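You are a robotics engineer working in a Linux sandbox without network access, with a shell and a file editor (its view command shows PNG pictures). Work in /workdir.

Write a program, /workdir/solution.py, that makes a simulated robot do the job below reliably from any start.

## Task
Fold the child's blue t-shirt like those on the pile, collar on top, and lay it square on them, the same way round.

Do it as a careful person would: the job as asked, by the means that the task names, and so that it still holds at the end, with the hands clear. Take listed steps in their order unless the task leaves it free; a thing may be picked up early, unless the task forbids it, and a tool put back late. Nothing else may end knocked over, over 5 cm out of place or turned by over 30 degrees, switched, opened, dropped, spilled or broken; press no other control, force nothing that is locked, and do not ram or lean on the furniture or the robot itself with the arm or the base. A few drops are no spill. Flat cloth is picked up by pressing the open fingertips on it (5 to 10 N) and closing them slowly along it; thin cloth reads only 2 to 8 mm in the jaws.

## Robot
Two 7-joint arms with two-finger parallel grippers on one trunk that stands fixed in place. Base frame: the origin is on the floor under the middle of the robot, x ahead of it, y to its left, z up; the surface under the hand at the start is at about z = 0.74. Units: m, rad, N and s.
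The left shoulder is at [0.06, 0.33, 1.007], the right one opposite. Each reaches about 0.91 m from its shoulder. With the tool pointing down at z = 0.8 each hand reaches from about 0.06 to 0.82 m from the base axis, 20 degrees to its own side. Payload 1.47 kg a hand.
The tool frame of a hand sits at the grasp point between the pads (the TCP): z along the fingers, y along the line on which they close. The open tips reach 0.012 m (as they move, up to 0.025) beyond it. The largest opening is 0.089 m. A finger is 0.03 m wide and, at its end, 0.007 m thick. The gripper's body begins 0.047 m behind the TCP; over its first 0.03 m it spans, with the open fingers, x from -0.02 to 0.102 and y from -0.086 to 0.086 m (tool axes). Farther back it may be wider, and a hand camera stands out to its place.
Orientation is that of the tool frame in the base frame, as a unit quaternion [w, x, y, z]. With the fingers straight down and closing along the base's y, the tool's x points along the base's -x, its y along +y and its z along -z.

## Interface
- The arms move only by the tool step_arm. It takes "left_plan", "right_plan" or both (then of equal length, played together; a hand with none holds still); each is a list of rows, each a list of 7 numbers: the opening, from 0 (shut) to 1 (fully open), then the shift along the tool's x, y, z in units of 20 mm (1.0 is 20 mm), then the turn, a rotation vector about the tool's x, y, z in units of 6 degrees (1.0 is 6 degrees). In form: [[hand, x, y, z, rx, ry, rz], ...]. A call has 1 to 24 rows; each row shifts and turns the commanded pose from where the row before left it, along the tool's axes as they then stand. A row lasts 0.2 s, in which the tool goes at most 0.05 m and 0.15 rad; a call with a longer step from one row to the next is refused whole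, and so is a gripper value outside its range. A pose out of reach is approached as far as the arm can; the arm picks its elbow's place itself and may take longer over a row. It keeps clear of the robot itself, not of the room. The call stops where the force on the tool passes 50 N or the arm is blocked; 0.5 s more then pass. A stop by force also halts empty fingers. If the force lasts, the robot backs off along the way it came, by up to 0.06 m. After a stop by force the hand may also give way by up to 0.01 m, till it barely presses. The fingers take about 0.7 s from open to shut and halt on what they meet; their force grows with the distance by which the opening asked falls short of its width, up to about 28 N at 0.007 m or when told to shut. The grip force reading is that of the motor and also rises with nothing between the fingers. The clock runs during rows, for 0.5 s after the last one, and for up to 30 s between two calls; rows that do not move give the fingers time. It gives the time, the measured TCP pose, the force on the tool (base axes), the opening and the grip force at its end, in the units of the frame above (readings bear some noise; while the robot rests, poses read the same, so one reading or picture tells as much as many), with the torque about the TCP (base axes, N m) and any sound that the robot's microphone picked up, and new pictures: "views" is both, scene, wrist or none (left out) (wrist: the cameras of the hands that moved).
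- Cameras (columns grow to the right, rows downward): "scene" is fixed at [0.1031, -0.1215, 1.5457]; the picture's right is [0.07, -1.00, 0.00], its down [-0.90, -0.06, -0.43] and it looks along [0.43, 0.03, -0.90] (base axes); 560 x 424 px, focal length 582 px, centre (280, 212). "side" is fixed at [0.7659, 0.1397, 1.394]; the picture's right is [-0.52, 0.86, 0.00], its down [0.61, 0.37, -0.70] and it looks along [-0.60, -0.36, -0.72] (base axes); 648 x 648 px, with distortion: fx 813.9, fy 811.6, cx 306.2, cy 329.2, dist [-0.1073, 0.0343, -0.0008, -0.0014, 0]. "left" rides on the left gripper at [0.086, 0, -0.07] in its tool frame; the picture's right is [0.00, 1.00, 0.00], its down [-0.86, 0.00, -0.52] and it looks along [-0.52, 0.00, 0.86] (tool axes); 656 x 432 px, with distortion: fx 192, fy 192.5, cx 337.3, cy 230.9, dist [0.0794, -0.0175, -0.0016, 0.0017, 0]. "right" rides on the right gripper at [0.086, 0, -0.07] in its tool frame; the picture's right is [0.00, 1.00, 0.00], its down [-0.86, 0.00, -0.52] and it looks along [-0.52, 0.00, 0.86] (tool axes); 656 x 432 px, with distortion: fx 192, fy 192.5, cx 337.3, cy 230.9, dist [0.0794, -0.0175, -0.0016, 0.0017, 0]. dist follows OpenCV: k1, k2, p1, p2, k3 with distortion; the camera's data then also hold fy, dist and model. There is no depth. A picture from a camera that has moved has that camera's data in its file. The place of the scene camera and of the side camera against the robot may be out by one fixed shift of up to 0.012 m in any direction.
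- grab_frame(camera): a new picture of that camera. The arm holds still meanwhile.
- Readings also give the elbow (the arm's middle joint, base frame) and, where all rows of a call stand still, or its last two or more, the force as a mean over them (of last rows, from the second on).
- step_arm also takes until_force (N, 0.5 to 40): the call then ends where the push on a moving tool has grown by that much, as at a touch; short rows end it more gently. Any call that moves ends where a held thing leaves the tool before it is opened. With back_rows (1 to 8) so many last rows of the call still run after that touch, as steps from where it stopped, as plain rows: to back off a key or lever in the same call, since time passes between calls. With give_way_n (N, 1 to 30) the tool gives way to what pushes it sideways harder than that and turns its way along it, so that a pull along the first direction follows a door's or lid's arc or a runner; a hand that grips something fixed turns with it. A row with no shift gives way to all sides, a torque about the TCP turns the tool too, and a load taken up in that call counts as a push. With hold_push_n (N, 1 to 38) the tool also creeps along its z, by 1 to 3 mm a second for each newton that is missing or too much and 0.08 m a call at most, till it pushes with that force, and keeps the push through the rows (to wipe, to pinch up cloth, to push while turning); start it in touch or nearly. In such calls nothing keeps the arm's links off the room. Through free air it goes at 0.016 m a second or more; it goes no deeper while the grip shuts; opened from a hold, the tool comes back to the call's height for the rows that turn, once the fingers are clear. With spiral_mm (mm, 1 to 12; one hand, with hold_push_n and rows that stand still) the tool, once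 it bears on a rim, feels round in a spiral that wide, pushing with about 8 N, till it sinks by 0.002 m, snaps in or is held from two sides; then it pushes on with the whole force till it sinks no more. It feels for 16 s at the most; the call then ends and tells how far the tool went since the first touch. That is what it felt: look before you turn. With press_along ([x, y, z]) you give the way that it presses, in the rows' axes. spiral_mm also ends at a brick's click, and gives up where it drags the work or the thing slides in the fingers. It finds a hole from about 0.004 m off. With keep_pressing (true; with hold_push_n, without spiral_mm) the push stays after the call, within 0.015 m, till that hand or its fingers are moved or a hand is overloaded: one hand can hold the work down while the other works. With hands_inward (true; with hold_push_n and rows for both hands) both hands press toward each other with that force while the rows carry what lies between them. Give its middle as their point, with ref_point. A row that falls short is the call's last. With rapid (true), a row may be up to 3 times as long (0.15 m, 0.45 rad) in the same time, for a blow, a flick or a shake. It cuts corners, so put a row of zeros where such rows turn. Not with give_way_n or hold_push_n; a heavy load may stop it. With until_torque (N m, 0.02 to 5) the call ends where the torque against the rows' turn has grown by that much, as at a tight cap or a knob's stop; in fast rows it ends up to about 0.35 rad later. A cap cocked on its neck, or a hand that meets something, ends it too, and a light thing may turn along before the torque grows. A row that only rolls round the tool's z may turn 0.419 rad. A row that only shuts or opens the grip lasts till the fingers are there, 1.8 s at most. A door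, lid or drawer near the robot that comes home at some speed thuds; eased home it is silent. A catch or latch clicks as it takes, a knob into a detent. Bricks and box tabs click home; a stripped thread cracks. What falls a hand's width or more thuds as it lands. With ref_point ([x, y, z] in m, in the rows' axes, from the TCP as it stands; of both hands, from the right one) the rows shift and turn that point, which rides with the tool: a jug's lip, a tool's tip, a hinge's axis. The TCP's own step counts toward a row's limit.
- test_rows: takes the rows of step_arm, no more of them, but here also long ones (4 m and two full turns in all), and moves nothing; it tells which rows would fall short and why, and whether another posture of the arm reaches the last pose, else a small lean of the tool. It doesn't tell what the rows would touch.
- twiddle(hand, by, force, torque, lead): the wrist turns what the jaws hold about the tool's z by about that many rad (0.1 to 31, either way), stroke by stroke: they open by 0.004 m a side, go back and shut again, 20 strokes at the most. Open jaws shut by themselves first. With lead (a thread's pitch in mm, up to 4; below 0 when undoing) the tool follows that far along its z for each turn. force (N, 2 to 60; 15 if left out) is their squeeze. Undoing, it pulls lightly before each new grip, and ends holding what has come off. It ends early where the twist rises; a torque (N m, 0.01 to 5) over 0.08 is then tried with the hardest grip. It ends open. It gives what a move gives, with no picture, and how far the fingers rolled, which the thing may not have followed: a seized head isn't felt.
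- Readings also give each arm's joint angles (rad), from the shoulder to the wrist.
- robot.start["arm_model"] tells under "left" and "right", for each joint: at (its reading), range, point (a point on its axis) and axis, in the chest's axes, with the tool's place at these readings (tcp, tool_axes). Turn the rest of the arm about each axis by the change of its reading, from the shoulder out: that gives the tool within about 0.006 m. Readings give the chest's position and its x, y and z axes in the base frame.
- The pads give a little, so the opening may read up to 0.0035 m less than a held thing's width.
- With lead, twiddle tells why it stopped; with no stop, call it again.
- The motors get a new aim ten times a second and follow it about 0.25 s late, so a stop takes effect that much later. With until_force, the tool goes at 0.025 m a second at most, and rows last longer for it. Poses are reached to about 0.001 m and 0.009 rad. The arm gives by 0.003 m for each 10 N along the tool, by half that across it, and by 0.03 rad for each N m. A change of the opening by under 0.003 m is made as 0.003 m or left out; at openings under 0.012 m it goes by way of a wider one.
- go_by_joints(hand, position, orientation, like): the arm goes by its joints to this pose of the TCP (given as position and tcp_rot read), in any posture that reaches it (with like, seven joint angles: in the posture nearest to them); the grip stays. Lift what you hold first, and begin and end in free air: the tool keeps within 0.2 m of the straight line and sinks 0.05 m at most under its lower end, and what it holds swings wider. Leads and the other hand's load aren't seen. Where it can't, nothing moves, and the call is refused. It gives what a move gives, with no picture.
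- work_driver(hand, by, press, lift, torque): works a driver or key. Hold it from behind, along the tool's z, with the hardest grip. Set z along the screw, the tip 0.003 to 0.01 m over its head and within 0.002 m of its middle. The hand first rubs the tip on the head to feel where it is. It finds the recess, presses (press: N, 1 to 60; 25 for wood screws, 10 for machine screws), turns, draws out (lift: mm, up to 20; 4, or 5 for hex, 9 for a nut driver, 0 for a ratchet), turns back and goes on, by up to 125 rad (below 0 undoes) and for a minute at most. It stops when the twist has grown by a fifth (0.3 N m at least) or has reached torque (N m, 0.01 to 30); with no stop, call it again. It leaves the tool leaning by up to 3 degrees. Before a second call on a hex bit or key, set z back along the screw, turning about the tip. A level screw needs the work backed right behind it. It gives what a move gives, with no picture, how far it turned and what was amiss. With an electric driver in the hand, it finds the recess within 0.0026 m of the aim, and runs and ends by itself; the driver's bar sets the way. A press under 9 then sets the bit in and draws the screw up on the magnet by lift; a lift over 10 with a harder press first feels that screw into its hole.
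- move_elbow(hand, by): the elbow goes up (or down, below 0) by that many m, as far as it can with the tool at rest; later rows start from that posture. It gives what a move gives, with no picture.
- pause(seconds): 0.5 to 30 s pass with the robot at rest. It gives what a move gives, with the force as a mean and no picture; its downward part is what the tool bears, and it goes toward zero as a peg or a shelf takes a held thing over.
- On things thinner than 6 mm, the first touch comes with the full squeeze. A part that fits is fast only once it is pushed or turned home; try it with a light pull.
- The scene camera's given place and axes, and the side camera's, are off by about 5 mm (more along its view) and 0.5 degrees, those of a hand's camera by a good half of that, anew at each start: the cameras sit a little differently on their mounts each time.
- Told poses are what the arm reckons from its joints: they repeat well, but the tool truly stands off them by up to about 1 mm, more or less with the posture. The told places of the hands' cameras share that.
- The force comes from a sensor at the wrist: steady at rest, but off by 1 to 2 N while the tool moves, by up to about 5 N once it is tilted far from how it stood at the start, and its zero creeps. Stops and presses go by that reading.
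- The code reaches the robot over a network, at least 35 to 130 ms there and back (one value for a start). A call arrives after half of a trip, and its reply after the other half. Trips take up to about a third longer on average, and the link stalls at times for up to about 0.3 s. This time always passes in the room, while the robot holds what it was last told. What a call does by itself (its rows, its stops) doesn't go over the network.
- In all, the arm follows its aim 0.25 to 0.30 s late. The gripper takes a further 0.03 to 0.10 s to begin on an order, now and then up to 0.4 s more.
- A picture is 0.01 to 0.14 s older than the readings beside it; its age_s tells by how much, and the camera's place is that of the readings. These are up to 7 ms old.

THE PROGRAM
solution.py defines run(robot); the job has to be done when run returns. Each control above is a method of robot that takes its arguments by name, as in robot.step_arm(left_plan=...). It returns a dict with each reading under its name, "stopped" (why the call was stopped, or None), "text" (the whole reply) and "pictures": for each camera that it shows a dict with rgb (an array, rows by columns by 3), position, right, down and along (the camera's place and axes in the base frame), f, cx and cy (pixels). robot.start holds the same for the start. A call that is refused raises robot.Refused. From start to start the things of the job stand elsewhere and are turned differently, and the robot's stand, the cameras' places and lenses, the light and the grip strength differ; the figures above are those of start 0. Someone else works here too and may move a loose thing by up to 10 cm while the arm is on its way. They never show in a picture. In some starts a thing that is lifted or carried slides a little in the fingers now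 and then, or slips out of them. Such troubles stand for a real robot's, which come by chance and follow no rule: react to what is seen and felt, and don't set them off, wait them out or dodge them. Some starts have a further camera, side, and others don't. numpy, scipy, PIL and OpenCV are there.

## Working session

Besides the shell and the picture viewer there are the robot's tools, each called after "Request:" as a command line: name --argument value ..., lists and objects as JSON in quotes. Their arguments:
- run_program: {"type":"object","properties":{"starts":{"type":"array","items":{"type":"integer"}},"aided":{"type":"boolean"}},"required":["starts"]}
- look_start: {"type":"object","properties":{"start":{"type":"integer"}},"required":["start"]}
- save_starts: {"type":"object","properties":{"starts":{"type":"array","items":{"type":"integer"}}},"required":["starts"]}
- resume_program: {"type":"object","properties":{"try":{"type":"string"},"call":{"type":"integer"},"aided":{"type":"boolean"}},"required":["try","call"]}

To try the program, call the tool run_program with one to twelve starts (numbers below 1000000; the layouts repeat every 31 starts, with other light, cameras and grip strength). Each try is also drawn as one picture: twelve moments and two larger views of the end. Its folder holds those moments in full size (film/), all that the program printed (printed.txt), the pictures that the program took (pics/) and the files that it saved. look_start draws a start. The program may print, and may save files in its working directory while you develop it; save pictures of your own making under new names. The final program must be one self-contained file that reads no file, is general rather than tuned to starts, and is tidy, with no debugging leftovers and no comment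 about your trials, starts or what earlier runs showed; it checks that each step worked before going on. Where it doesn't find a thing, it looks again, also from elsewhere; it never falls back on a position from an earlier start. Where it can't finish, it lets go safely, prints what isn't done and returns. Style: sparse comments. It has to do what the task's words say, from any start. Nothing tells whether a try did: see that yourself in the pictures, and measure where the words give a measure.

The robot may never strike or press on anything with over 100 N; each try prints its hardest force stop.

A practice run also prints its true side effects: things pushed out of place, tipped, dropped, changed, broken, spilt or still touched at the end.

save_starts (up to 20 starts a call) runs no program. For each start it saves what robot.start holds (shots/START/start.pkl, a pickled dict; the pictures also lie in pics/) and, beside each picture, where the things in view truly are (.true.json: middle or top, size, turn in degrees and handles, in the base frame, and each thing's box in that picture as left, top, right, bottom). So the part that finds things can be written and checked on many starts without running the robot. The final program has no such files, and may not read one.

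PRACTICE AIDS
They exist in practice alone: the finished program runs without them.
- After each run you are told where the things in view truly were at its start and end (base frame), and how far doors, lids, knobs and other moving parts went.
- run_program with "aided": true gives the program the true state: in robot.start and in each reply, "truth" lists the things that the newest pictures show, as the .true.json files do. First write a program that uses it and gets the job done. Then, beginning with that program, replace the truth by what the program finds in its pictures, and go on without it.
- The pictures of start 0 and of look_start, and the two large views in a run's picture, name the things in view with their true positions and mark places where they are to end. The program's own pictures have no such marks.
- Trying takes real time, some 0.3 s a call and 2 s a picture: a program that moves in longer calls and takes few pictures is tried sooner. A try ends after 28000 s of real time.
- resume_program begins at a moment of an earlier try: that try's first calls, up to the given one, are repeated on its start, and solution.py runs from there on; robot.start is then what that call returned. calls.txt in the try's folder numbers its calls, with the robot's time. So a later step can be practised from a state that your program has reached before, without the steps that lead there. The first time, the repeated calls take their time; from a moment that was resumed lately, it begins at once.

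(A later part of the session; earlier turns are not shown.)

View /workdir/out/m_scene0.png

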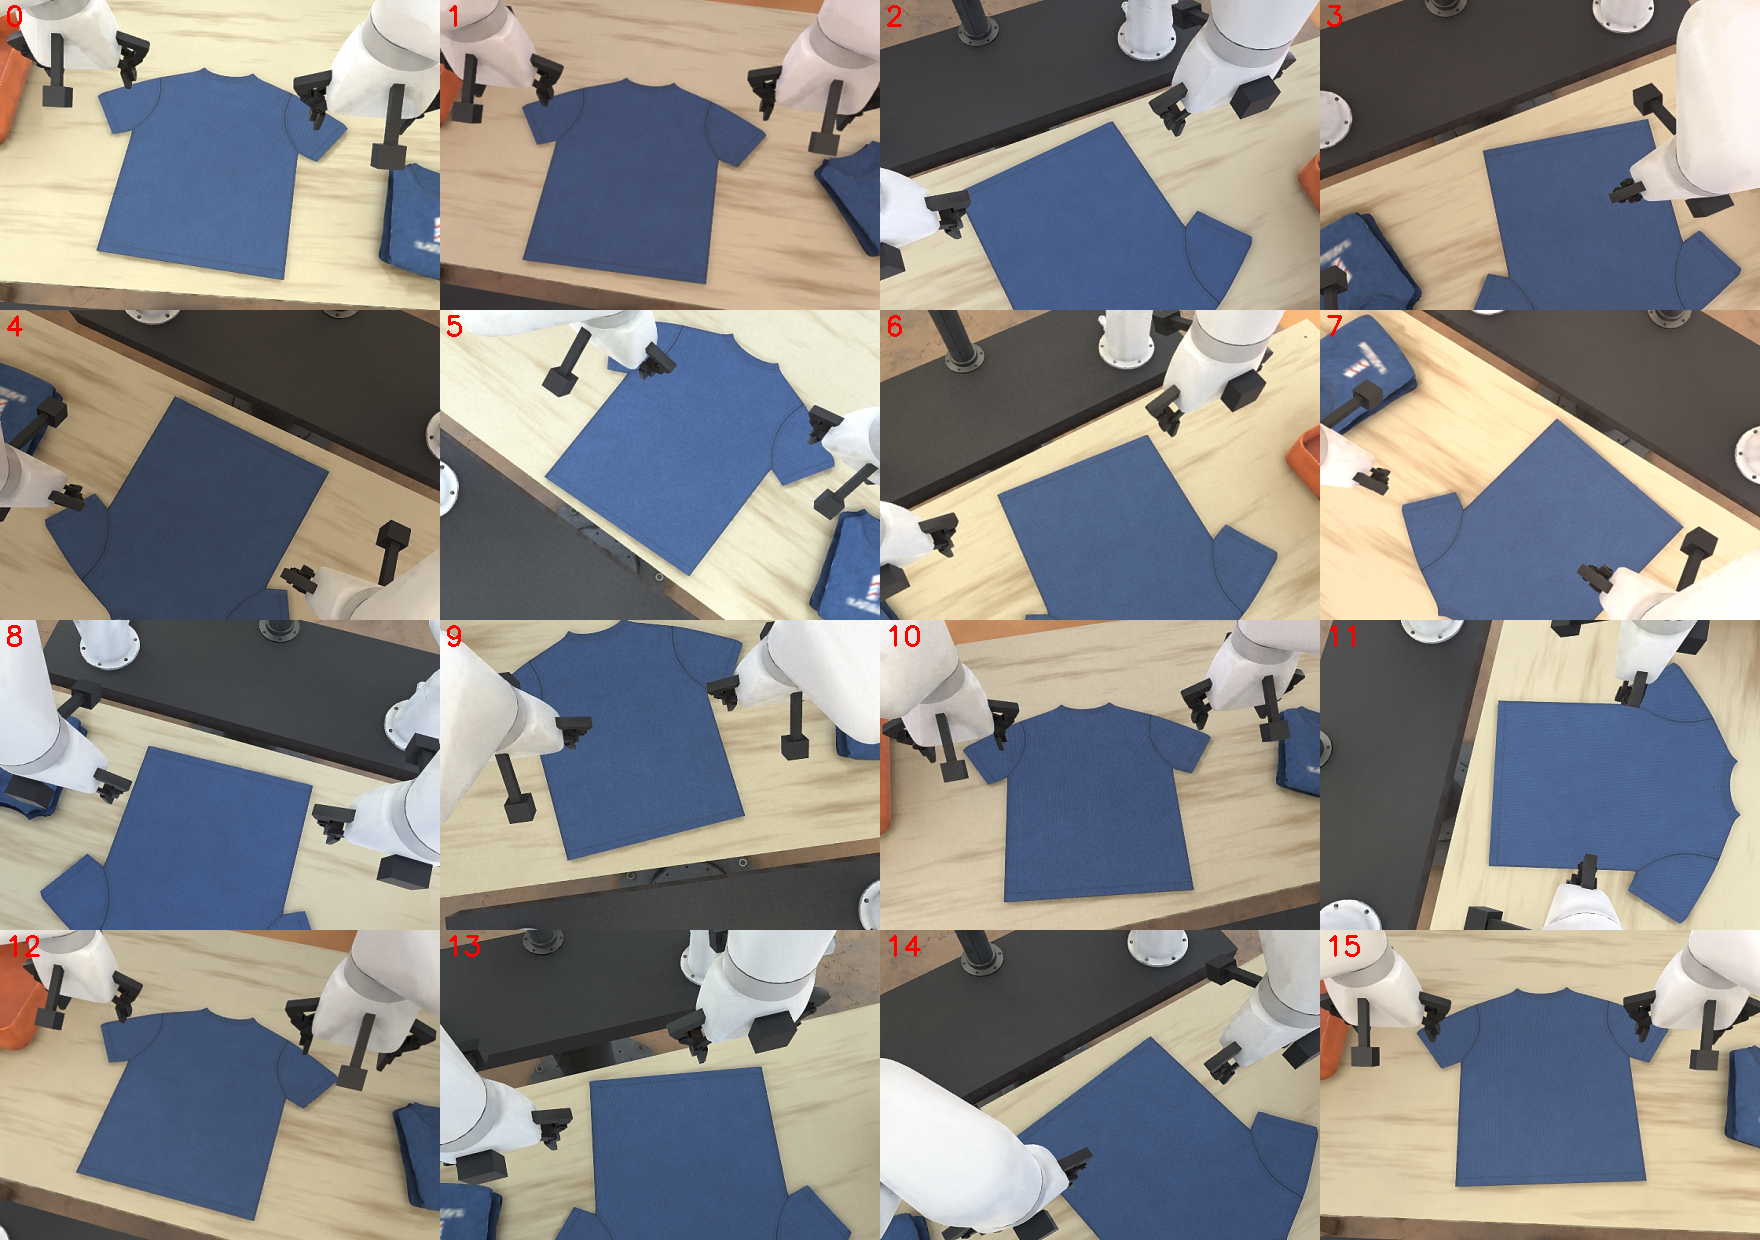

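View /workdir/out/m_right0.png

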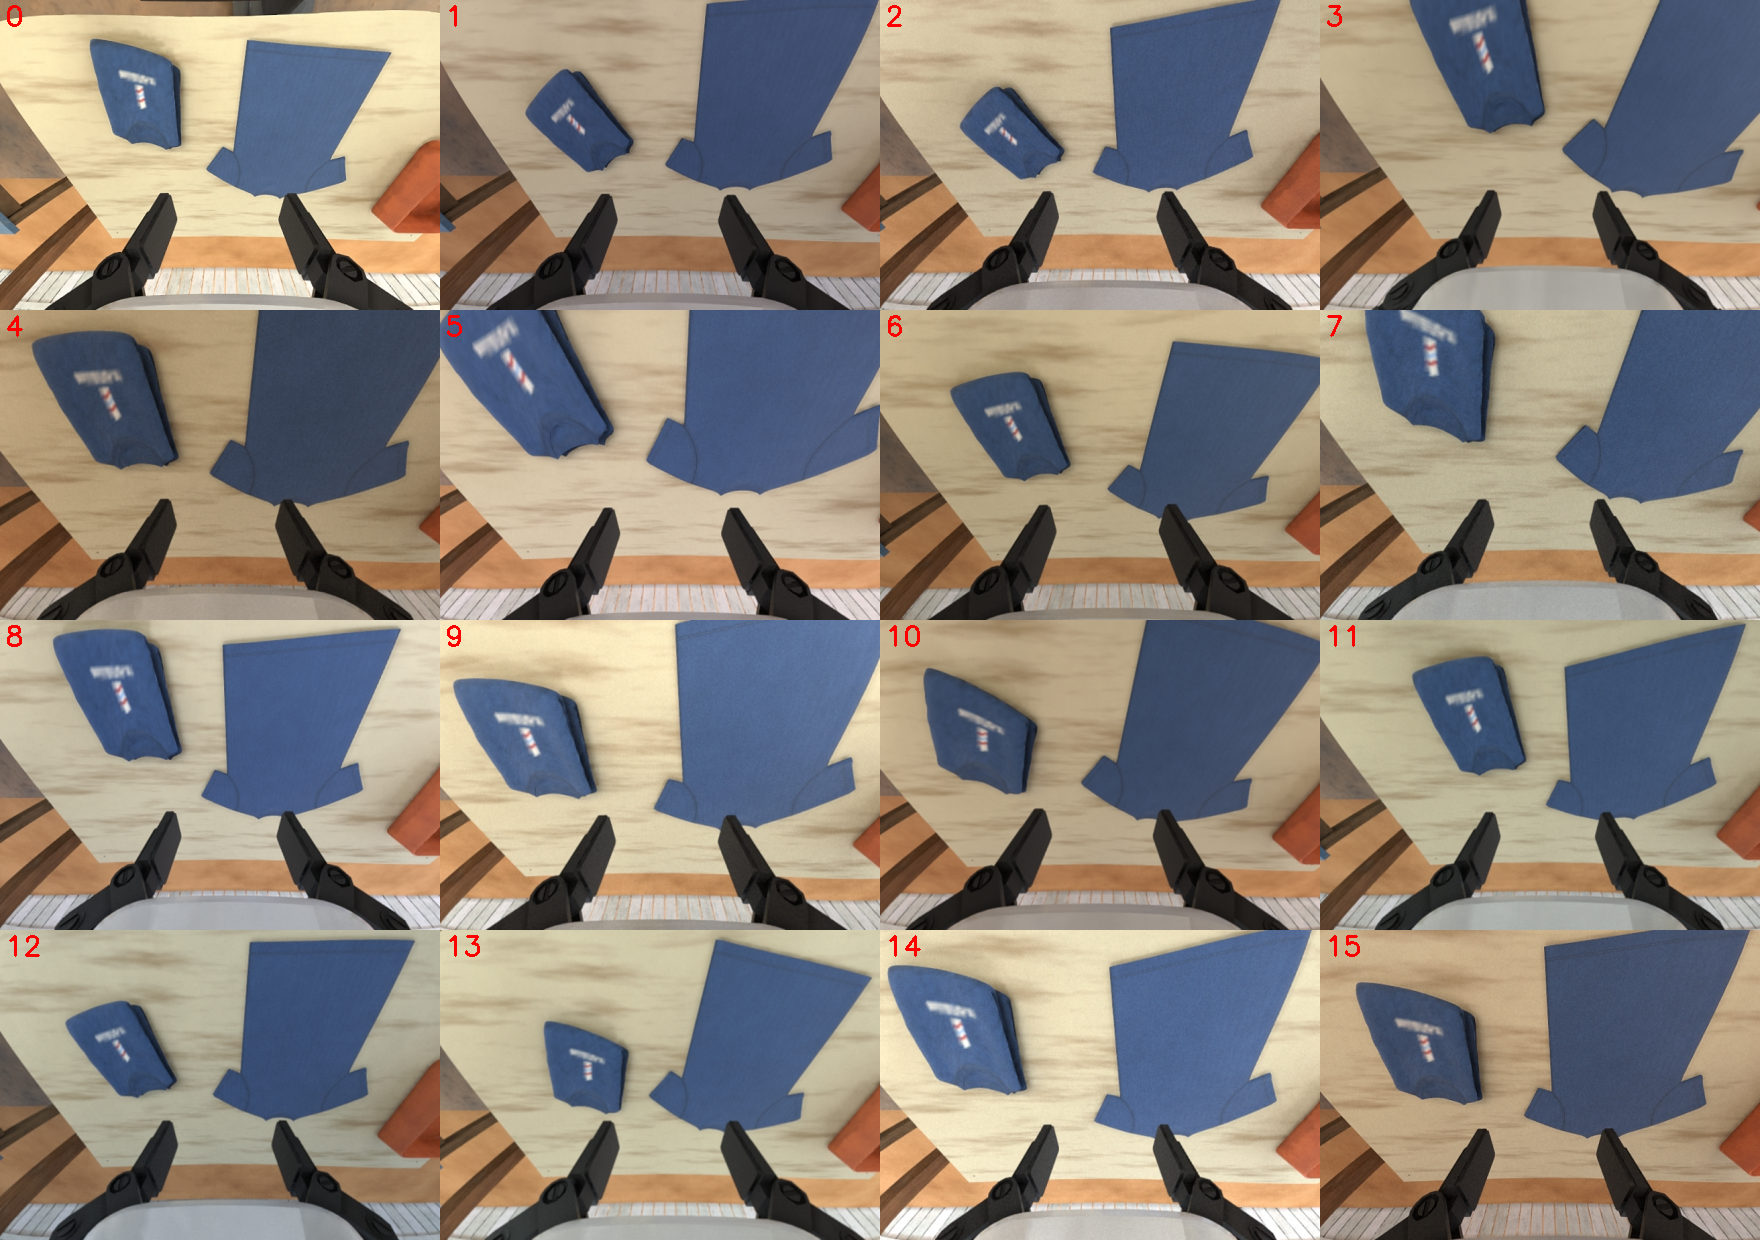

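View /workdir/out/m_right1.png

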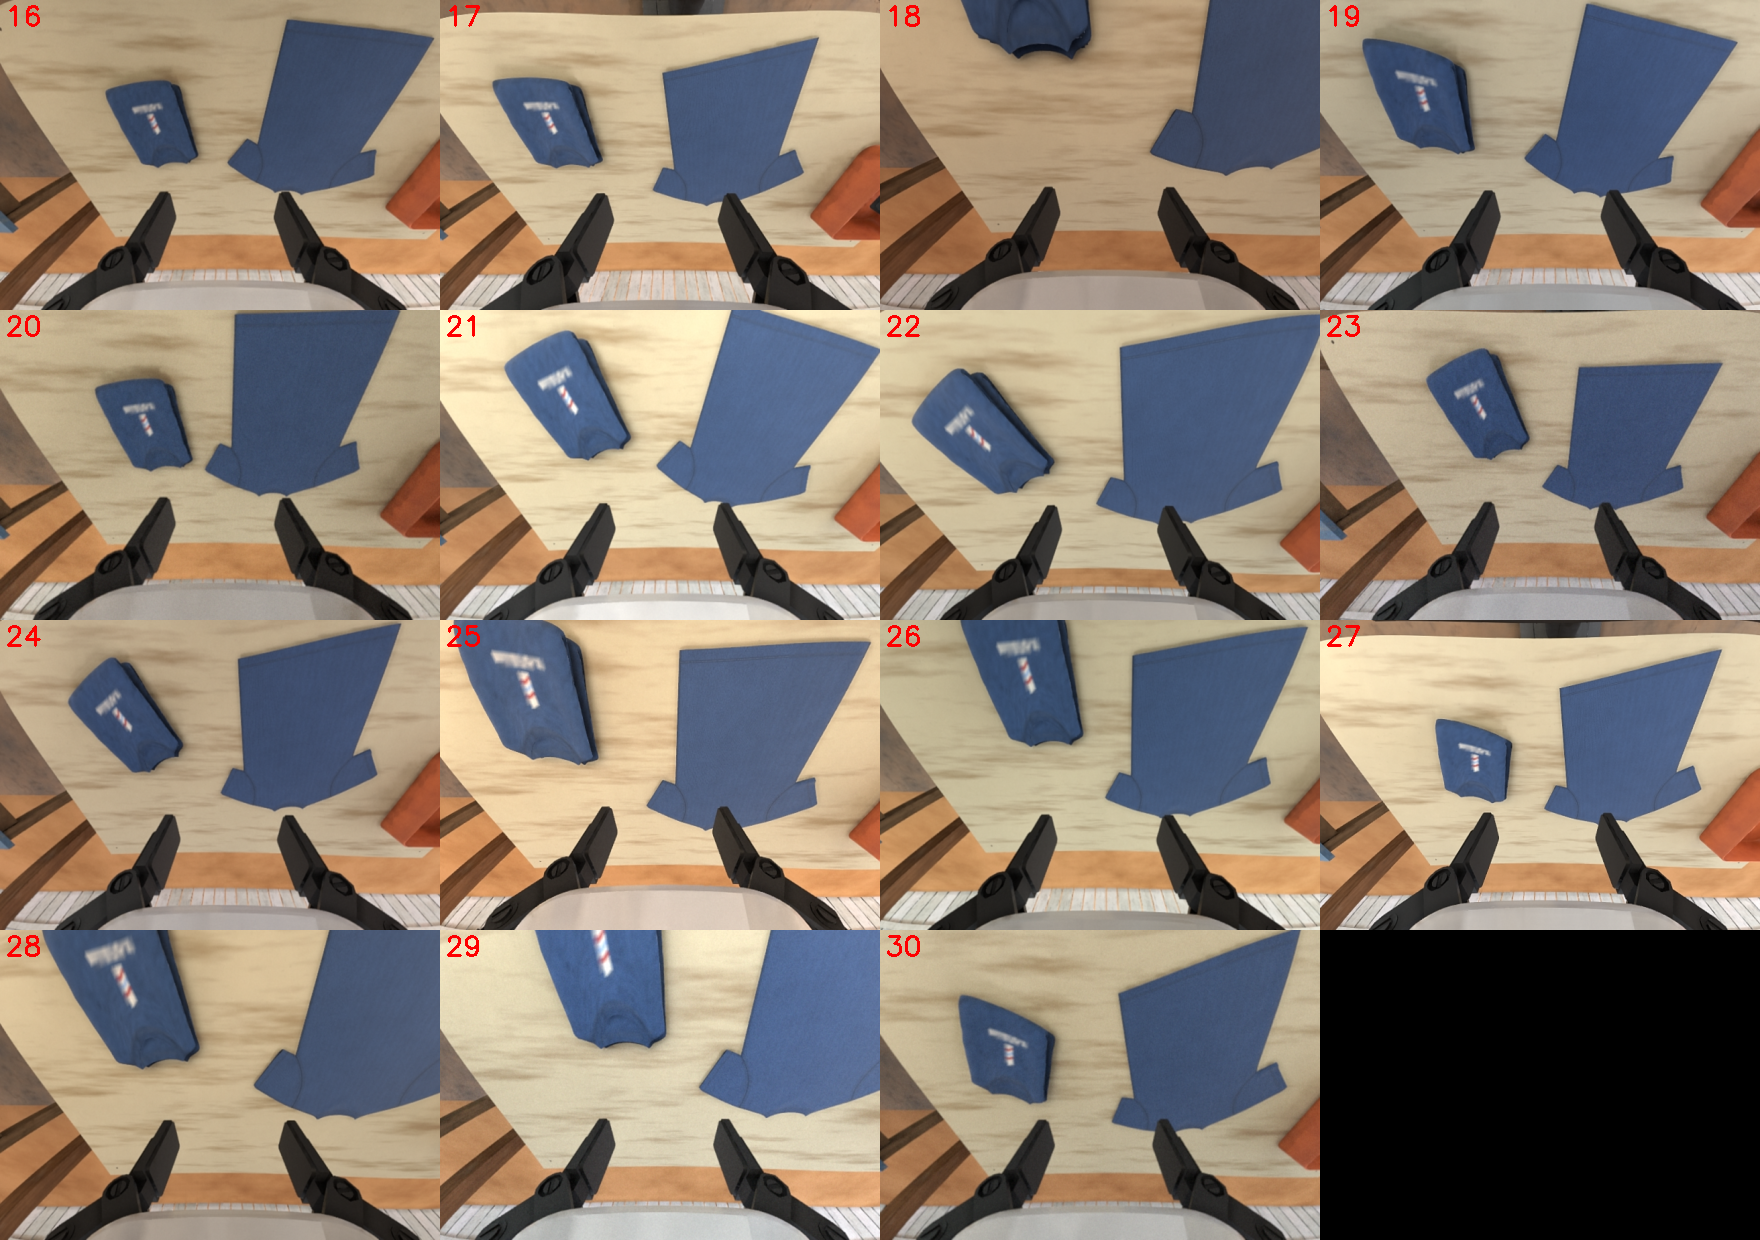

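```bash
cd /workdir; cat > dev/vis.py <<'E'
import numpy as np, cv2, json, pickle
def project(cam,P):
    d=np.asarray(P,float)-np.asarray(cam['position'])
    z=d@np.asarray(cam['along']); zz=np.where(z>1e-3,z,np.nan)
    x=d@np.asarray(cam['right'])/zz; y=d@np.asarray(cam['down'])/zz
    if cam.get('dist') is not None:
        k1,k2,p1,p2,k3=cam['dist']; r2=x*x+y*y
        r2=np.where(r2<4.5,r2,np.nan)
        g=1+k1*r2+k2*r2*r2+k3*r2**3
        x,y=x*g+2*p1*x*y+p2*(r2+2*x*x), y*g+p1*(r2+2*y*y)+2*p2*x*y
    return np.stack([cam['f']*x+cam['cx'],cam.get('fy',cam['f'])*y+cam['cy']],-1)
def rect(cam,z=0.742,x0=0.1,x1=0.85,y0=-0.75,y1=0.5,res=0.001,grid=True):
    xs=np.arange(x1,x0,-res); ys=np.arange(y1,y0,-res)
    X,Y=np.meshgrid(xs,ys,indexing='ij')
    uv=np.nan_to_num(project(cam,np.stack([X,Y,X*0+z],-1)),nan=-10).astype(np.float32)
    im=cv2.remap(np.ascontiguousarray(cam['rgb'][:,:,::-1]),uv[...,0],uv[...,1],cv2.INTER_CUBIC)
    if grid:
        for x in np.arange(np.ceil(x0*20)/20,x1,0.05):
            r=int(round((x1-x)/res)); cv2.putText(im,'%.2f'%x,(0,r),0,0.35,(0,0,255),1)
            for y in np.arange(np.ceil(y0*20)/20,y1,0.05):
                c=int(round((y1-y)/res)); cv2.circle(im,(c,r),1,(0,0,255),-1)
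        for y in np.arange(np.ceil(y0*20)/20,y1,0.05):
            cv2.putText(im,'%.2f'%y,(int((y1-y)/res)-12,10),0,0.33,(0,0,255),1)
    return im
def load(png):
    c=json.load(open(png[:-4]+'.json')); c['rgb']=cv2.imread(png)[:,:,::-1]; return c
def start(s): return pickle.load(open(f'/workdir/shots/{s}/start.pkl','rb'))
E
python3 -c "
import sys; sys.path.insert(0,'dev')
from vis import *
d=start(12)
a=rect(d['pictures']['scene'],y0=-0.6,y1=0.45); b=rect(d['pictures']['right'],z=0.78,y0=-0.6,y1=0.45)
cv2.imwrite('out/a.png',np.vstack([a,b]))
d=start(5); cv2.imwrite('out/b.png',rect(d['pictures']['right'],z=0.78,x0=0.28,x1=0.6,y0=-0.6,y1=-0.25,res=0.0004))
"
```

```text
(no output)
```

View /workdir/out/a.png

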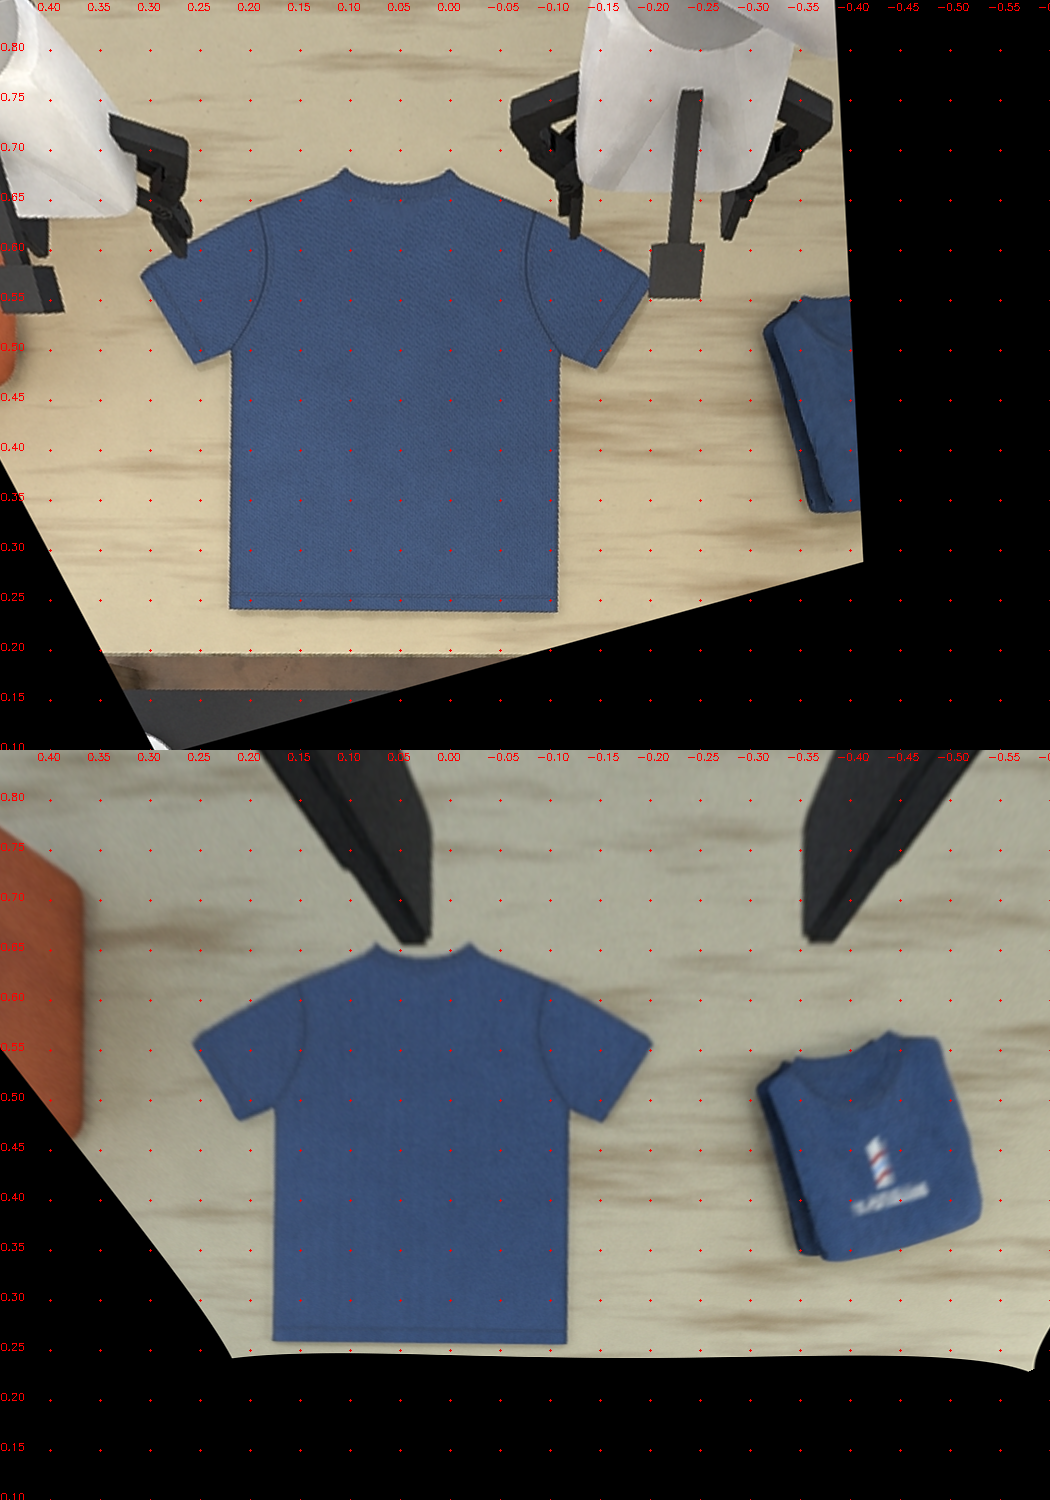

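Request:
look_start --start 12

```text
t: 0.0
left_position: [0.4553, 0.2102, 1.0078]
left_tcp_rot: [-0.001, -0.002, 1.0, -0.001]
left_force: [0.0, 0.0, 0.0]
left_wrist_torque: [0.0, 0.0, 0.0]
left_grip_width: 0.0889
left_finger_force: 0.1
left_joint angles: [1.365, -0.386, -0.935, 2.136, -0.321, 1.258, -2.571]
left_elbow: [0.0851, 0.418, 1.2899]
right_position: [0.4353, -0.158, 1.0612]
right_tcp_rot: [0.001, 0.0, 1.0, -0.001]
right_force: [0.0, 0.0, 0.0]
right_wrist_torque: [0.0, 0.0, 0.0]
right_grip_width: 0.0889
right_finger_force: 0.0
right_joint angles: [1.496, -0.394, -0.885, 1.998, -0.309, 1.408, -2.438]
right_elbow: [0.0952, -0.4149, 1.29]
chest position: [0.0001, -0.0, 1.0071]
chest axes: [[1.0, 0.0004, 0.0], [-0.0004, 1.0, 0.0], [0.0, 0.0, 1.0]]
pictures: runs/003_start12/pics/000_scene.png, runs/003_start12/pics/000_right.png, runs/003_start12/pics/000_left.png, runs/003_start12/pics/000_side.png
```

```bash
cd /workdir; cat > dev/lib0.py <<'E'
import time, json
import numpy as np, cv2
from scipy.spatial.transform import Rotation as Rot

HANDS=('left','right')
DOWN=np.diag([-1.0,1.0,-1.0])
def Rz(a): return Rot.from_rotvec([0,0,a]).as_matrix()
def Rv(v): return Rot.from_rotvec(v).as_matrix()
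def down(yaw=0.0): return Rz(yaw)@DOWN
rad=np.radians
class Bot:
    def __init__(s,robot):
        s.r=robot; s.last=robot.start; s.n=0; s.t0=time.time()
        s.grip={h:(lambda w: 0.0 if w<0.015 else min(1.0,w/0.0888))(robot.start[h+'_grip_width']) for h in HANDS}
    def pose(s,h):
        w,x,y,z=s.last[h+'_tcp_rot']
        return np.array(s.last[h+'_position'],float),Rot.from_quat([x,y,z,w]).as_matrix()
    def log(s,tag=''):
        r=s.last
        print('[%s] t=%.1f wall=%.0f stop=%s'%(tag,r['t'],time.time()-s.t0,r['stopped']))
        for h in HANDS:
            print('     ',h,r[h+'_position'],'F',r[h+'_force'],'w',r[h+'_grip_width'],'ff',r[h+'_finger_force'],'q',r[h+'_joint angles'])
        extra=[l for l in r['text'].split('\n') if not l.startswith(('t:','left_','right_','chest','truth','pictures'))]
        if extra: print('      >>',extra)
    def step(s,tag='',**kw):
        s.last=s.r.step_arm(**kw)
        for h in HANDS:
            if kw.get(h+'_plan'): s.grip[h]=kw[h+'_plan'][-1][0]
        if tag: s.log(tag)
        return s.last
    def rows(s,h,path,start=None):
        p,R=start or s.pose(h); out=[]
        for q,Q,g in path:
            out.append([float(g)]+list(R.T@(q-p)/0.02)+list(Rot.from_matrix(R.T@Q).as_rotvec()/rad(6)))
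            p,R=q,Q
        return [[float(v) for v in r] for r in out]
    def interp(s,ways,step=0.04,turn=0.12):
        cur={h:(*s.pose(h),s.grip[h]) for h in ways}; paths={h:[] for h in ways}
        for i in range(len(next(iter(ways.values())))):
            n=1; tg={}
            for h in ways:
                w=ways[h][i]; p,R,g=cur[h]
                tg[h]=(np.array(w[0],float),R if len(w)<2 or w[1] is None else w[1],g if len(w)<3 else w[2])
                n=max(n,int(np.ceil(np.linalg.norm(tg[h][0]-p)/step-1e-6)),int(np.ceil(Rot.from_matrix(R.T@tg[h][1]).magnitude()/turn-1e-6)))
            for h in ways:
                p,R,g=cur[h]; q,Q,G=tg[h]; rv=Rot.from_matrix(R.T@Q).as_rotvec()
                for k in range(1,n+1): paths[h].append((p+(q-p)*k/n,R@Rv(rv*k/n),g+(G-g)*k/n))
                cur[h]=tg[h]
        return paths
    def go(s,tag='go',step=0.04,turn=0.12,left=None,right=None,**kw):
        ways={h:(w if isinstance(w,list) else [w]) for h,w in (('left',left),('right',right)) if w is not None}
        paths=s.interp(ways,step,turn)
        rows={h:s.rows(h,paths[h]) for h in paths}
        n=len(next(iter(rows.values())))
        for i in range(0,n,24):
            s.step(tag,**{h+'_plan':rows[h][i:i+24] for h in rows},**kw)
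            if s.last['stopped']: break
        return s.last
    def snap(s,*cams):
        out=[]
        for c in cams:
            r=s.r.grab_frame(camera=c); out.append(r['pictures'][c])
        return out
    def truth(s):
        for t in s.last.get('truth',[]): print('   T',json.dumps(t))
E
cat > dev/e1.py <<'E'
def run(robot):
    b=Bot(robot); b.log('start'); b.truth()
    import os; print(os.getcwd(), os.listdir('.'))
    # left hand pinches near left hem corner; right hand watches
    P=np.array([0.27,0.205,0.80])
    look=Rz(rad(90))@DOWN@Rv([0,rad(25),0])
    print(look)
    b.go(left=(P,down(0),0.5),right=([0.30,0.0,0.80],look,1.0))
    b.go('fix',left=([0.27,0.205,0.775],down(0),0.5))
    b.snap('right','left')
    b.go('touch',left=([0.27,0.205,0.745],),step=0.005,until_force=3)
    b.snap('right','left')
    b.step('press',left_plan=[[0.5,0,0,0,0,0,0]]*4,hold_push_n=7)
    b.step('close',left_plan=[[g,0,0,0,0,0,0] for g in np.linspace(0.5,0.25,6)],hold_push_n=7)
    b.snap('right','left')
    b.step('close',left_plan=[[g,0,0,0,0,0,0] for g in list(np.linspace(0.25,0,6))+[0,0]],hold_push_n=7)
    b.snap('right','left')
    p,R=b.pose('left')
    b.go('lift',left=(p+[0,0,0.03],),step=0.01)
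    b.snap('right','left')
    b.go('lift',left=(p+[0,-0.03,0.08],),step=0.01)
    b.snap('right','left','scene','side')
    b.log('end')
E
cat dev/lib0.py dev/e1.py > solution.py
```

```text
(no output)
```

Request:
run_program --starts '[12]' --aided true

```text
start 12: the program ran to its end; ended at 21 s after 22 calls; force stops 0; side effects: child tee is still touched; picture: runs/004_start12/film.png
truly, at the start (base frame, m): small blue t-shirt middle [0.475, 0.057, 0.742], its own corners (two of the hem, then the upper outer ends) [[0.242, -0.108, 0.742], [0.245, 0.225, 0.742], [0.592, 0.309, 0.743], [0.588, -0.196, 0.743]], the middle of its top edge [0.678, 0.056, 0.742], 100% lying open; folded blue t-shirt middle [0.458, -0.428, 0.771], turned -75.0 degrees; folded blue t-shirt middle [0.468, -0.415, 0.75], turned -77.0 degrees
truly, at the end (base frame, m): small blue t-shirt middle [0.466, 0.063, 0.748], its own corners (two of the hem, then the upper outer ends) [[0.229, -0.089, 0.742], [0.252, 0.186, 0.807], [0.571, 0.308, 0.742], [0.573, -0.189, 0.742]], the middle of its top edge [0.669, 0.061, 0.742], 98% lying open
es on the row's line, as far along as the tool got"]
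[press] t=7.6 wall=21 stop=None
      left [0.2709, 0.2044, 0.765] F [-1.0, -0.6, 6.0] w 0.0449 ff 0.9 q [1.19, -0.349, -0.862, 3.012, -0.639, 0.435, -2.194]
      right [0.2999, -0.0001, 0.8] F [-0.2, 0.1, -0.2] w 0.0889 ff 0.1 q [3.061, -0.995, -1.778, 2.019, -1.014, 1.595, -2.946]
      >> ["left joints allow a turn about the tool's z of: [1.222, -5.934]"]
[close] t=9.7 wall=29 stop=None
      left [0.2721, 0.2031, 0.7673] F [-1.2, -2.2, 9.6] w 0.0211 ff 1.2 q [1.187, -0.36, -0.86, 3.011, -0.639, 0.438, -2.197]
      right [0.2999, -0.0001, 0.8] F [-0.2, 0.1, -0.2] w 0.0889 ff 0.1 q [3.061, -0.995, -1.778, 2.019, -1.014, 1.595, -2.946]
      >> ["left joints allow a turn about the tool's z of: [1.222, -5.934]"]
[close] t=17.1 wall=56 stop=None
      left [0.2713, 0.2041, 0.7671] F [0.1, 0.3, 6.8] w 0.0047 ff 4.4 q [1.182, -0.36, -0.848, 3.012, -0.646, 0.447, -2.185]
      right [0.2999, -0.0001, 0.8] F [-0.2, 0.2, 0.0] w 0.0889 ff 0.2 q [3.061, -0.995, -1.778, 2.019, -1.014, 1.595, -2.946]
      >> ["left joints allow a turn about the tool's z of: [1.222, -5.934]"]
[lift] t=18.6 wall=63 stop=None
      left [0.2705, 0.2047, 0.7949] F [-0.1, -0.7, -0.3] w 0.0047 ff 4.1 q [1.127, -0.538, -0.777, 3.002, -0.642, 0.637, -2.182]
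      right [0.2999, -0.0001, 0.8] F [-0.4, 0.1, -0.2] w 0.0889 ff 0.0 q [3.061, -0.995, -1.778, 2.019, -1.014, 1.595, -2.946]
      >> ["left joints allow a turn about the tool's z of: [1.222, -6.109]"]
[lift] t=20.6 wall=70 stop=None
      left [0.2711, 0.1808, 0.8363] F [0.1, -0.2, -0.2] w 0.0047 ff 3.6 q [1.189, -0.649, -0.674, 2.925, -0.538, 0.82, -2.143]
      right [0.3, -0.0001, 0.8] F [-0.3, 0.0, -0.2] w 0.0889 ff 0.1 q [3.061, -0.995, -1.778, 2.019, -1.014, 1.595, -2.946]
      >> ['left hand out of reach, approached as far as the arm can: row 6 (row 6: the arm would meet the other arm; short by 0.004 m and 0.0 rad)', "left joints allow a turn about the tool's z of: [0.175, -1.745]"]
[end] t=20.6 wall=75 stop=None
      left [0.2711, 0.1808, 0.8363] F [0.1, -0.2, -0.2] w 0.0047 ff 3.6 q [1.189, -0.649, -0.674, 2.925, -0.538, 0.82, -2.143]
      right [0.3, -0.0001, 0.8] F [-0.3, 0.0, -0.2] w 0.0889 ff 0.1 q [3.061, -0.995, -1.778, 2.019, -1.014, 1.595, -2.946]
      >> ['left hand out of reach, approached as far as the arm can: row 6 (row 6: the arm would meet the other arm; short by 0.004 m and 0.0 rad)', "left joints allow a turn about the tool's z of: [0.175, -1.745]"]
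```

```bash
cd /workdir; ls -R runs/004_start12; cat runs/004_start12/calls.txt | cut -c1-200; head -40 runs/004_start12/printed.txt
```

```text
runs/004_start12:
calls.txt
film
film.png
pics
printed.txt
solution.py

runs/004_start12/film:
00_0s.png
01_0s.png
02_6s.png
03_6s.png
04_6s.png
05_17s.png
06_17s.png
07_21s.png
08_21s.png
09_21s.png
10_21s.png
11_21s.png

runs/004_start12/pics:
000_left.json
000_left.png
000_right.json
000_right.png
000_scene.json
000_scene.png
000_side.json
000_side.png
003_right.json
003_right.png
004_left.json
004_left.png
007_right.json
007_right.png
008_left.json
008_left.png
011_right.json
011_right.png
012_left.json
012_left.png
015_right.json
015_right.png
016_left.json
016_left.png
018_right.json
018_right.png
019_left.json
019_left.png
021_right.json
021_right.png
022_left.json
022_left.png
023_scene.json
023_scene.png
024_side.json
024_side.png
1 3.7 s step_arm
2 4.5 s step_arm
3 4.6 s grab_frame
4 4.7 s grab_frame
5 6.0 s step_arm
6 6.1 s grab_frame
7 6.2 s grab_frame
8 7.6 s step_arm
9 9.7 s step_arm
10 9.7 s grab_frame
11 9.8 s grab_frame
12 17.1 s step_arm
13 17.1 s grab_frame
14 17.2 s grab_frame
15 18.6 s step_arm
16 18.6 s grab_frame
17 18.7 s grab_frame
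18 20.6 s step_arm
19 20.6 s grab_frame
20 20.7 s grab_frame
21 20.8 s grab_frame
22 20.9 s grab_frame
[start] t=0.0 wall=0 stop=None
      left [0.4553, 0.2102, 1.0078] F [0.0, 0.0, 0.0] w 0.0889 ff 0.1 q [1.365, -0.386, -0.935, 2.136, -0.321, 1.258, -2.571]
      right [0.4353, -0.158, 1.0612] F [0.0, 0.0, 0.0] w 0.0889 ff 0.0 q [1.496, -0.394, -0.885, 1.998, -0.309, 1.408, -2.438]
   T {"name": "small blue t-shirt", "centre": [0.475, 0.057, 0.742], "corners": [[0.245, 0.225, 0.742], [0.242, -0.108, 0.742], [0.588, -0.196, 0.743], [0.592, 0.309, 0.743]], "top_z": 0.749, "own_corners": [[0.242, -0.108, 0.742], [0.245, 0.225, 0.742], [0.592, 0.309, 0.743], [0.588, -0.196, 0.743]], "lies_open": 1.0, "neck": [0.678, 0.056, 0.742]}
   T {"name": "folded blue t-shirt", "centre": [0.458, -0.428, 0.771], "size": [0.189, 0.229, 0.021], "yaw": -75.0, "tilt": 0, "foot_top_z": [0.761, 0.782]}
   T {"name": "folded blue t-shirt", "centre": [0.468, -0.415, 0.75], "size": [0.189, 0.229, 0.021], "yaw": -77.0, "tilt": 0, "foot_top_z": [0.738, 0.762]}
/workdir/runs/004_start12 ['.link', 'solution.py', 'printed.txt', 'pics']
[[-2.01240755e-16 -1.00000000e+00 -9.38401050e-17]
 [-9.06307787e-01  2.22044605e-16 -4.22618262e-01]
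 [ 4.22618262e-01  0.00000000e+00 -9.06307787e-01]]
[go] t=3.7 wall=3 stop=None
      left [0.2708, 0.2049, 0.8001] F [0.0, -0.1, 0.2] w 0.0445 ff 0.1 q [1.138, -0.559, -0.77, 2.99, -0.632, 0.679, -2.173]
      right [0.2998, 0.0003, 0.7996] F [-0.4, 0.3, -0.4] w 0.0889 ff 0.1 q [3.063, -0.998, -1.778, 2.019, -1.016, 1.597, -2.946]
      >> ["left joints allow a turn about the tool's z of: [1.222, -6.109]", "right joints allow a turn about the tool's z of: [5.934, -0.175]"]
[fix] t=4.5 wall=3 stop=None
      left [0.2698, 0.2057, 0.7749] F [0.0, -0.1, 0.2] w 0.0445 ff 0.1 q [1.166, -0.417, -0.833, 3.009, -0.649, 0.513, -2.18]
      right [0.2999, -0.0, 0.8] F [-0.2, 0.2, -0.2] w 0.0889 ff 0.0 q [3.061, -0.995, -1.778, 2.019, -1.014, 1.595, -2.946]
      >> ["left joints allow a turn about the tool's z of: [1.222, -5.934]"]
[touch] t=6.0 wall=11 stop=stopped in row 4 (left hand): the force on the tool changed by as much as was asked; the commanded pose now lies on the row's line, as far along as the tool got
      left [0.2707, 0.2052, 0.7659] F [0.1, 0.6, 3.0] w 0.0445 ff 0.5 q [1.187, -0.354, -0.859, 3.012, -0.641, 0.443, -2.189]
      right [0.3, -0.0, 0.8] F [-0.3, 0.2, -0.2] w 0.0889 ff 0.1 q [3.061, -0.995, -1.778, 2.019, -1.014, 1.595, -2.946]
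      >> ["left joints allow a turn about the tool's z of: [1.222, -5.934]", "stopped in row 4 (left hand): the force on the tool changed by as much as was asked; the commanded pose now lies on the row's line, as far along as the tool got"]
[press] t=7.6 wall=21 stop=None
      left [0.2709, 0.2044, 0.765] F [-1.0, -0.6, 6.0] w 0.0449 ff 0.9 q [1.19, -0.349, -0.862, 3.012, -0.639, 0.435, -2.194]
      right [0.2999, -0.0001, 0.8] F [-0.2, 0.1, -0.2] w 0.0889 ff 0.1 q [3.061, -0.995, -1.778, 2.019, -1.014, 1.595, -2.946]
      >> ["left joints allow a turn about the tool's z of: [1.222, -5.934]"]
[close] t=9.7 wall=29 stop=None
      left [0.2721, 0.2031, 0.7673] F [-1.2, -2.2, 9.6] w 0.0211 ff 1.2 q [1.187, -0.36, -0.86, 3.011, -0.639, 0.438, -2.197]
      right [0.2999, -0.0001, 0.8] F [-0.2, 0.1, -0.2] w 0.0889 ff 0.1 q [3.061, -0.995, -1.778, 2.019, -1.014, 1.595, -2.946]
      >> ["left joints allow a turn about the tool's z of: [1.222, -5.934]"]
[close] t=17.1 wall=56 stop=None
      left [0.2713, 0.2041, 0.7671] F [0.1, 0.3, 6.8] w 0.0047 ff 4.4 q [1.182, -0.36, -0.848, 3.012, -0.646, 0.447, -2.185]
      right [0.2999, -0.0001, 0.8] F [-0.2, 0.2, 0.0] w 0.0889 ff 0.2 q [3.061, -0.995, -1.778, 2.019, -1.014, 1.595, -2.946]
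      >> ["left joints allow a turn about the tool's z of: [1.222, -5.934]"]
[lift] t=18.6 wall=63 stop=None
      left [0.2705, 0.2047, 0.7949] F [-0.1, -0.7, -0.3] w 0.0047 ff 4.1 q [1.127, -0.538, -0.777, 3.002, -0.642, 0.637, -2.182]
      right [0.2999, -0.0001, 0.8] F [-0.4, 0.1, -0.2] w 0.0889 ff 0.0 q [3.061, -0.995, -1.778, 2.019, -1.014, 1.595, -2.946]
      >> ["left joints allow a turn about the tool's z of: [1.222, -6.109]"]
[lift] t=20.6 wall=70 stop=None
      left [0.2711, 0.1808, 0.8363] F [0.1, -0.2, -0.2] w 0.0047 ff 3.6 q [1.189, -0.649, -0.674, 2.925, -0.538, 0.82, -2.143]
```

View /workdir/runs/004_start12/film.png

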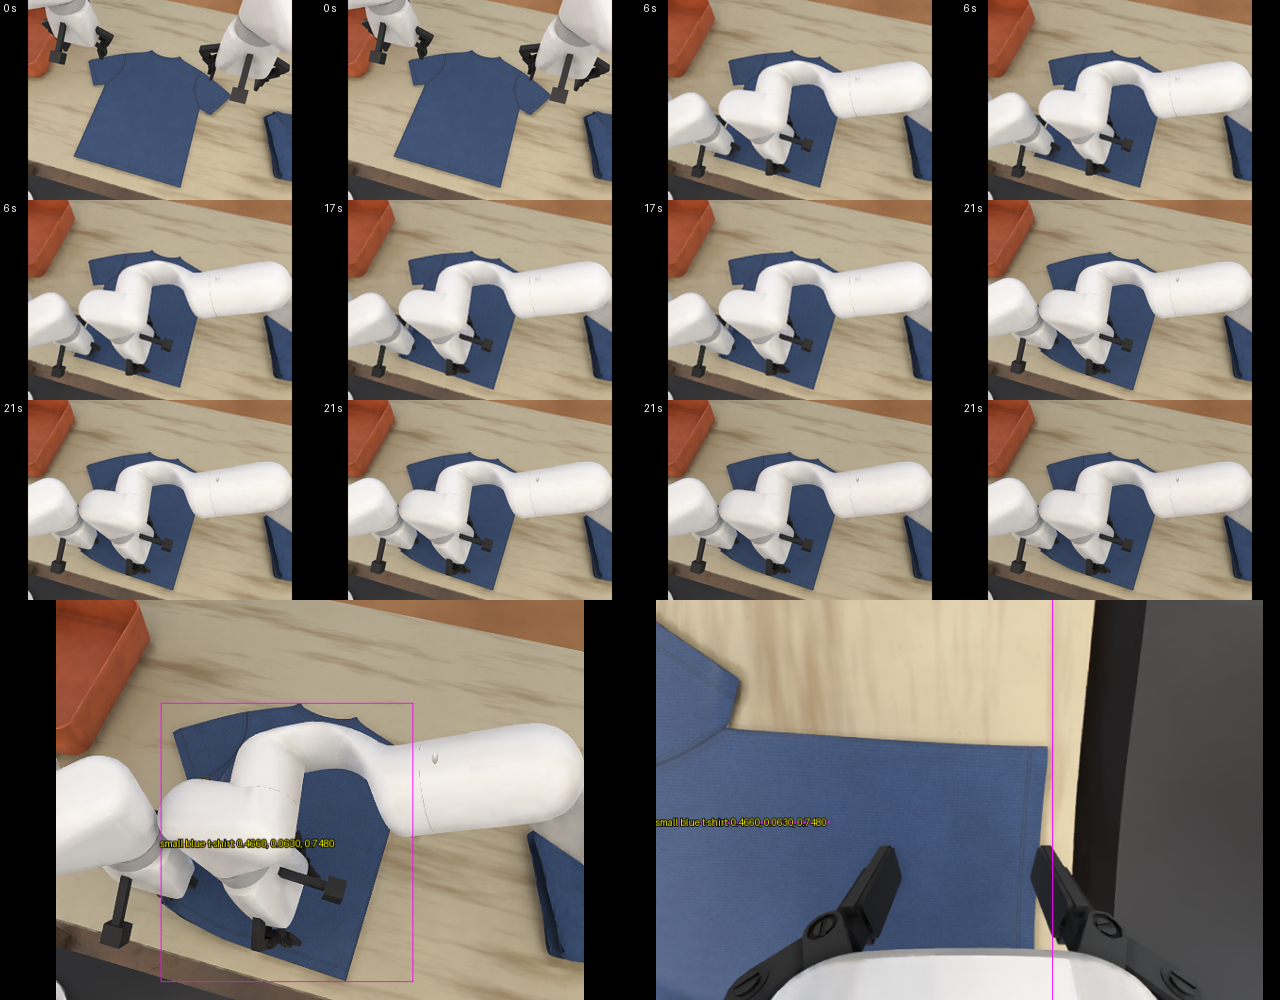

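```bash
cd /workdir; cat > dev/sheet.py <<'E'
import sys, glob, cv2, numpy as np, os
# sheet.py run pattern [cols] [scale] [from] [to]
run=sys.argv[1]; pat=sys.argv[2]; cols=int(sys.argv[3]) if len(sys.argv)>3 else 3; sc=float(sys.argv[4]) if len(sys.argv)>4 else 0.8
a=int(sys.argv[5]) if len(sys.argv)>5 else 1; b=int(sys.argv[6]) if len(sys.argv)>6 else 9999
run=glob.glob(f'/workdir/runs/{run}*')[0]
fs=sorted(f for p in pat.split(',') for f in glob.glob(f'{run}/pics/*{p}.png'))
fs=[f for f in fs if a<=int(os.path.basename(f).split('_')[0])<=b]
W,H=int(656*sc),int(432*sc); ims=[]
for f in fs:
    im=cv2.imread(f); k=min(W/im.shape[1],H/im.shape[0]); im=cv2.resize(im,None,fx=k,fy=k,interpolation=cv2.INTER_AREA)
    o=np.zeros((H,W,3),np.uint8); o[:min(H,im.shape[0]),:min(W,im.shape[1])]=im[:H,:W]
    cv2.putText(o,os.path.basename(f)[:-4],(4,16),0,0.55,(0,0,255),2); ims.append(o)
while len(ims)%cols: ims.append(ims[0]*0)
cv2.imwrite('/workdir/out/sheet.png',np.vstack([np.hstack(ims[i:i+cols]) for i in range(0,len(ims),cols)]))
print(len(fs))
E
python3 dev/sheet.py 004 left 2 1.0
```

```text
6
```

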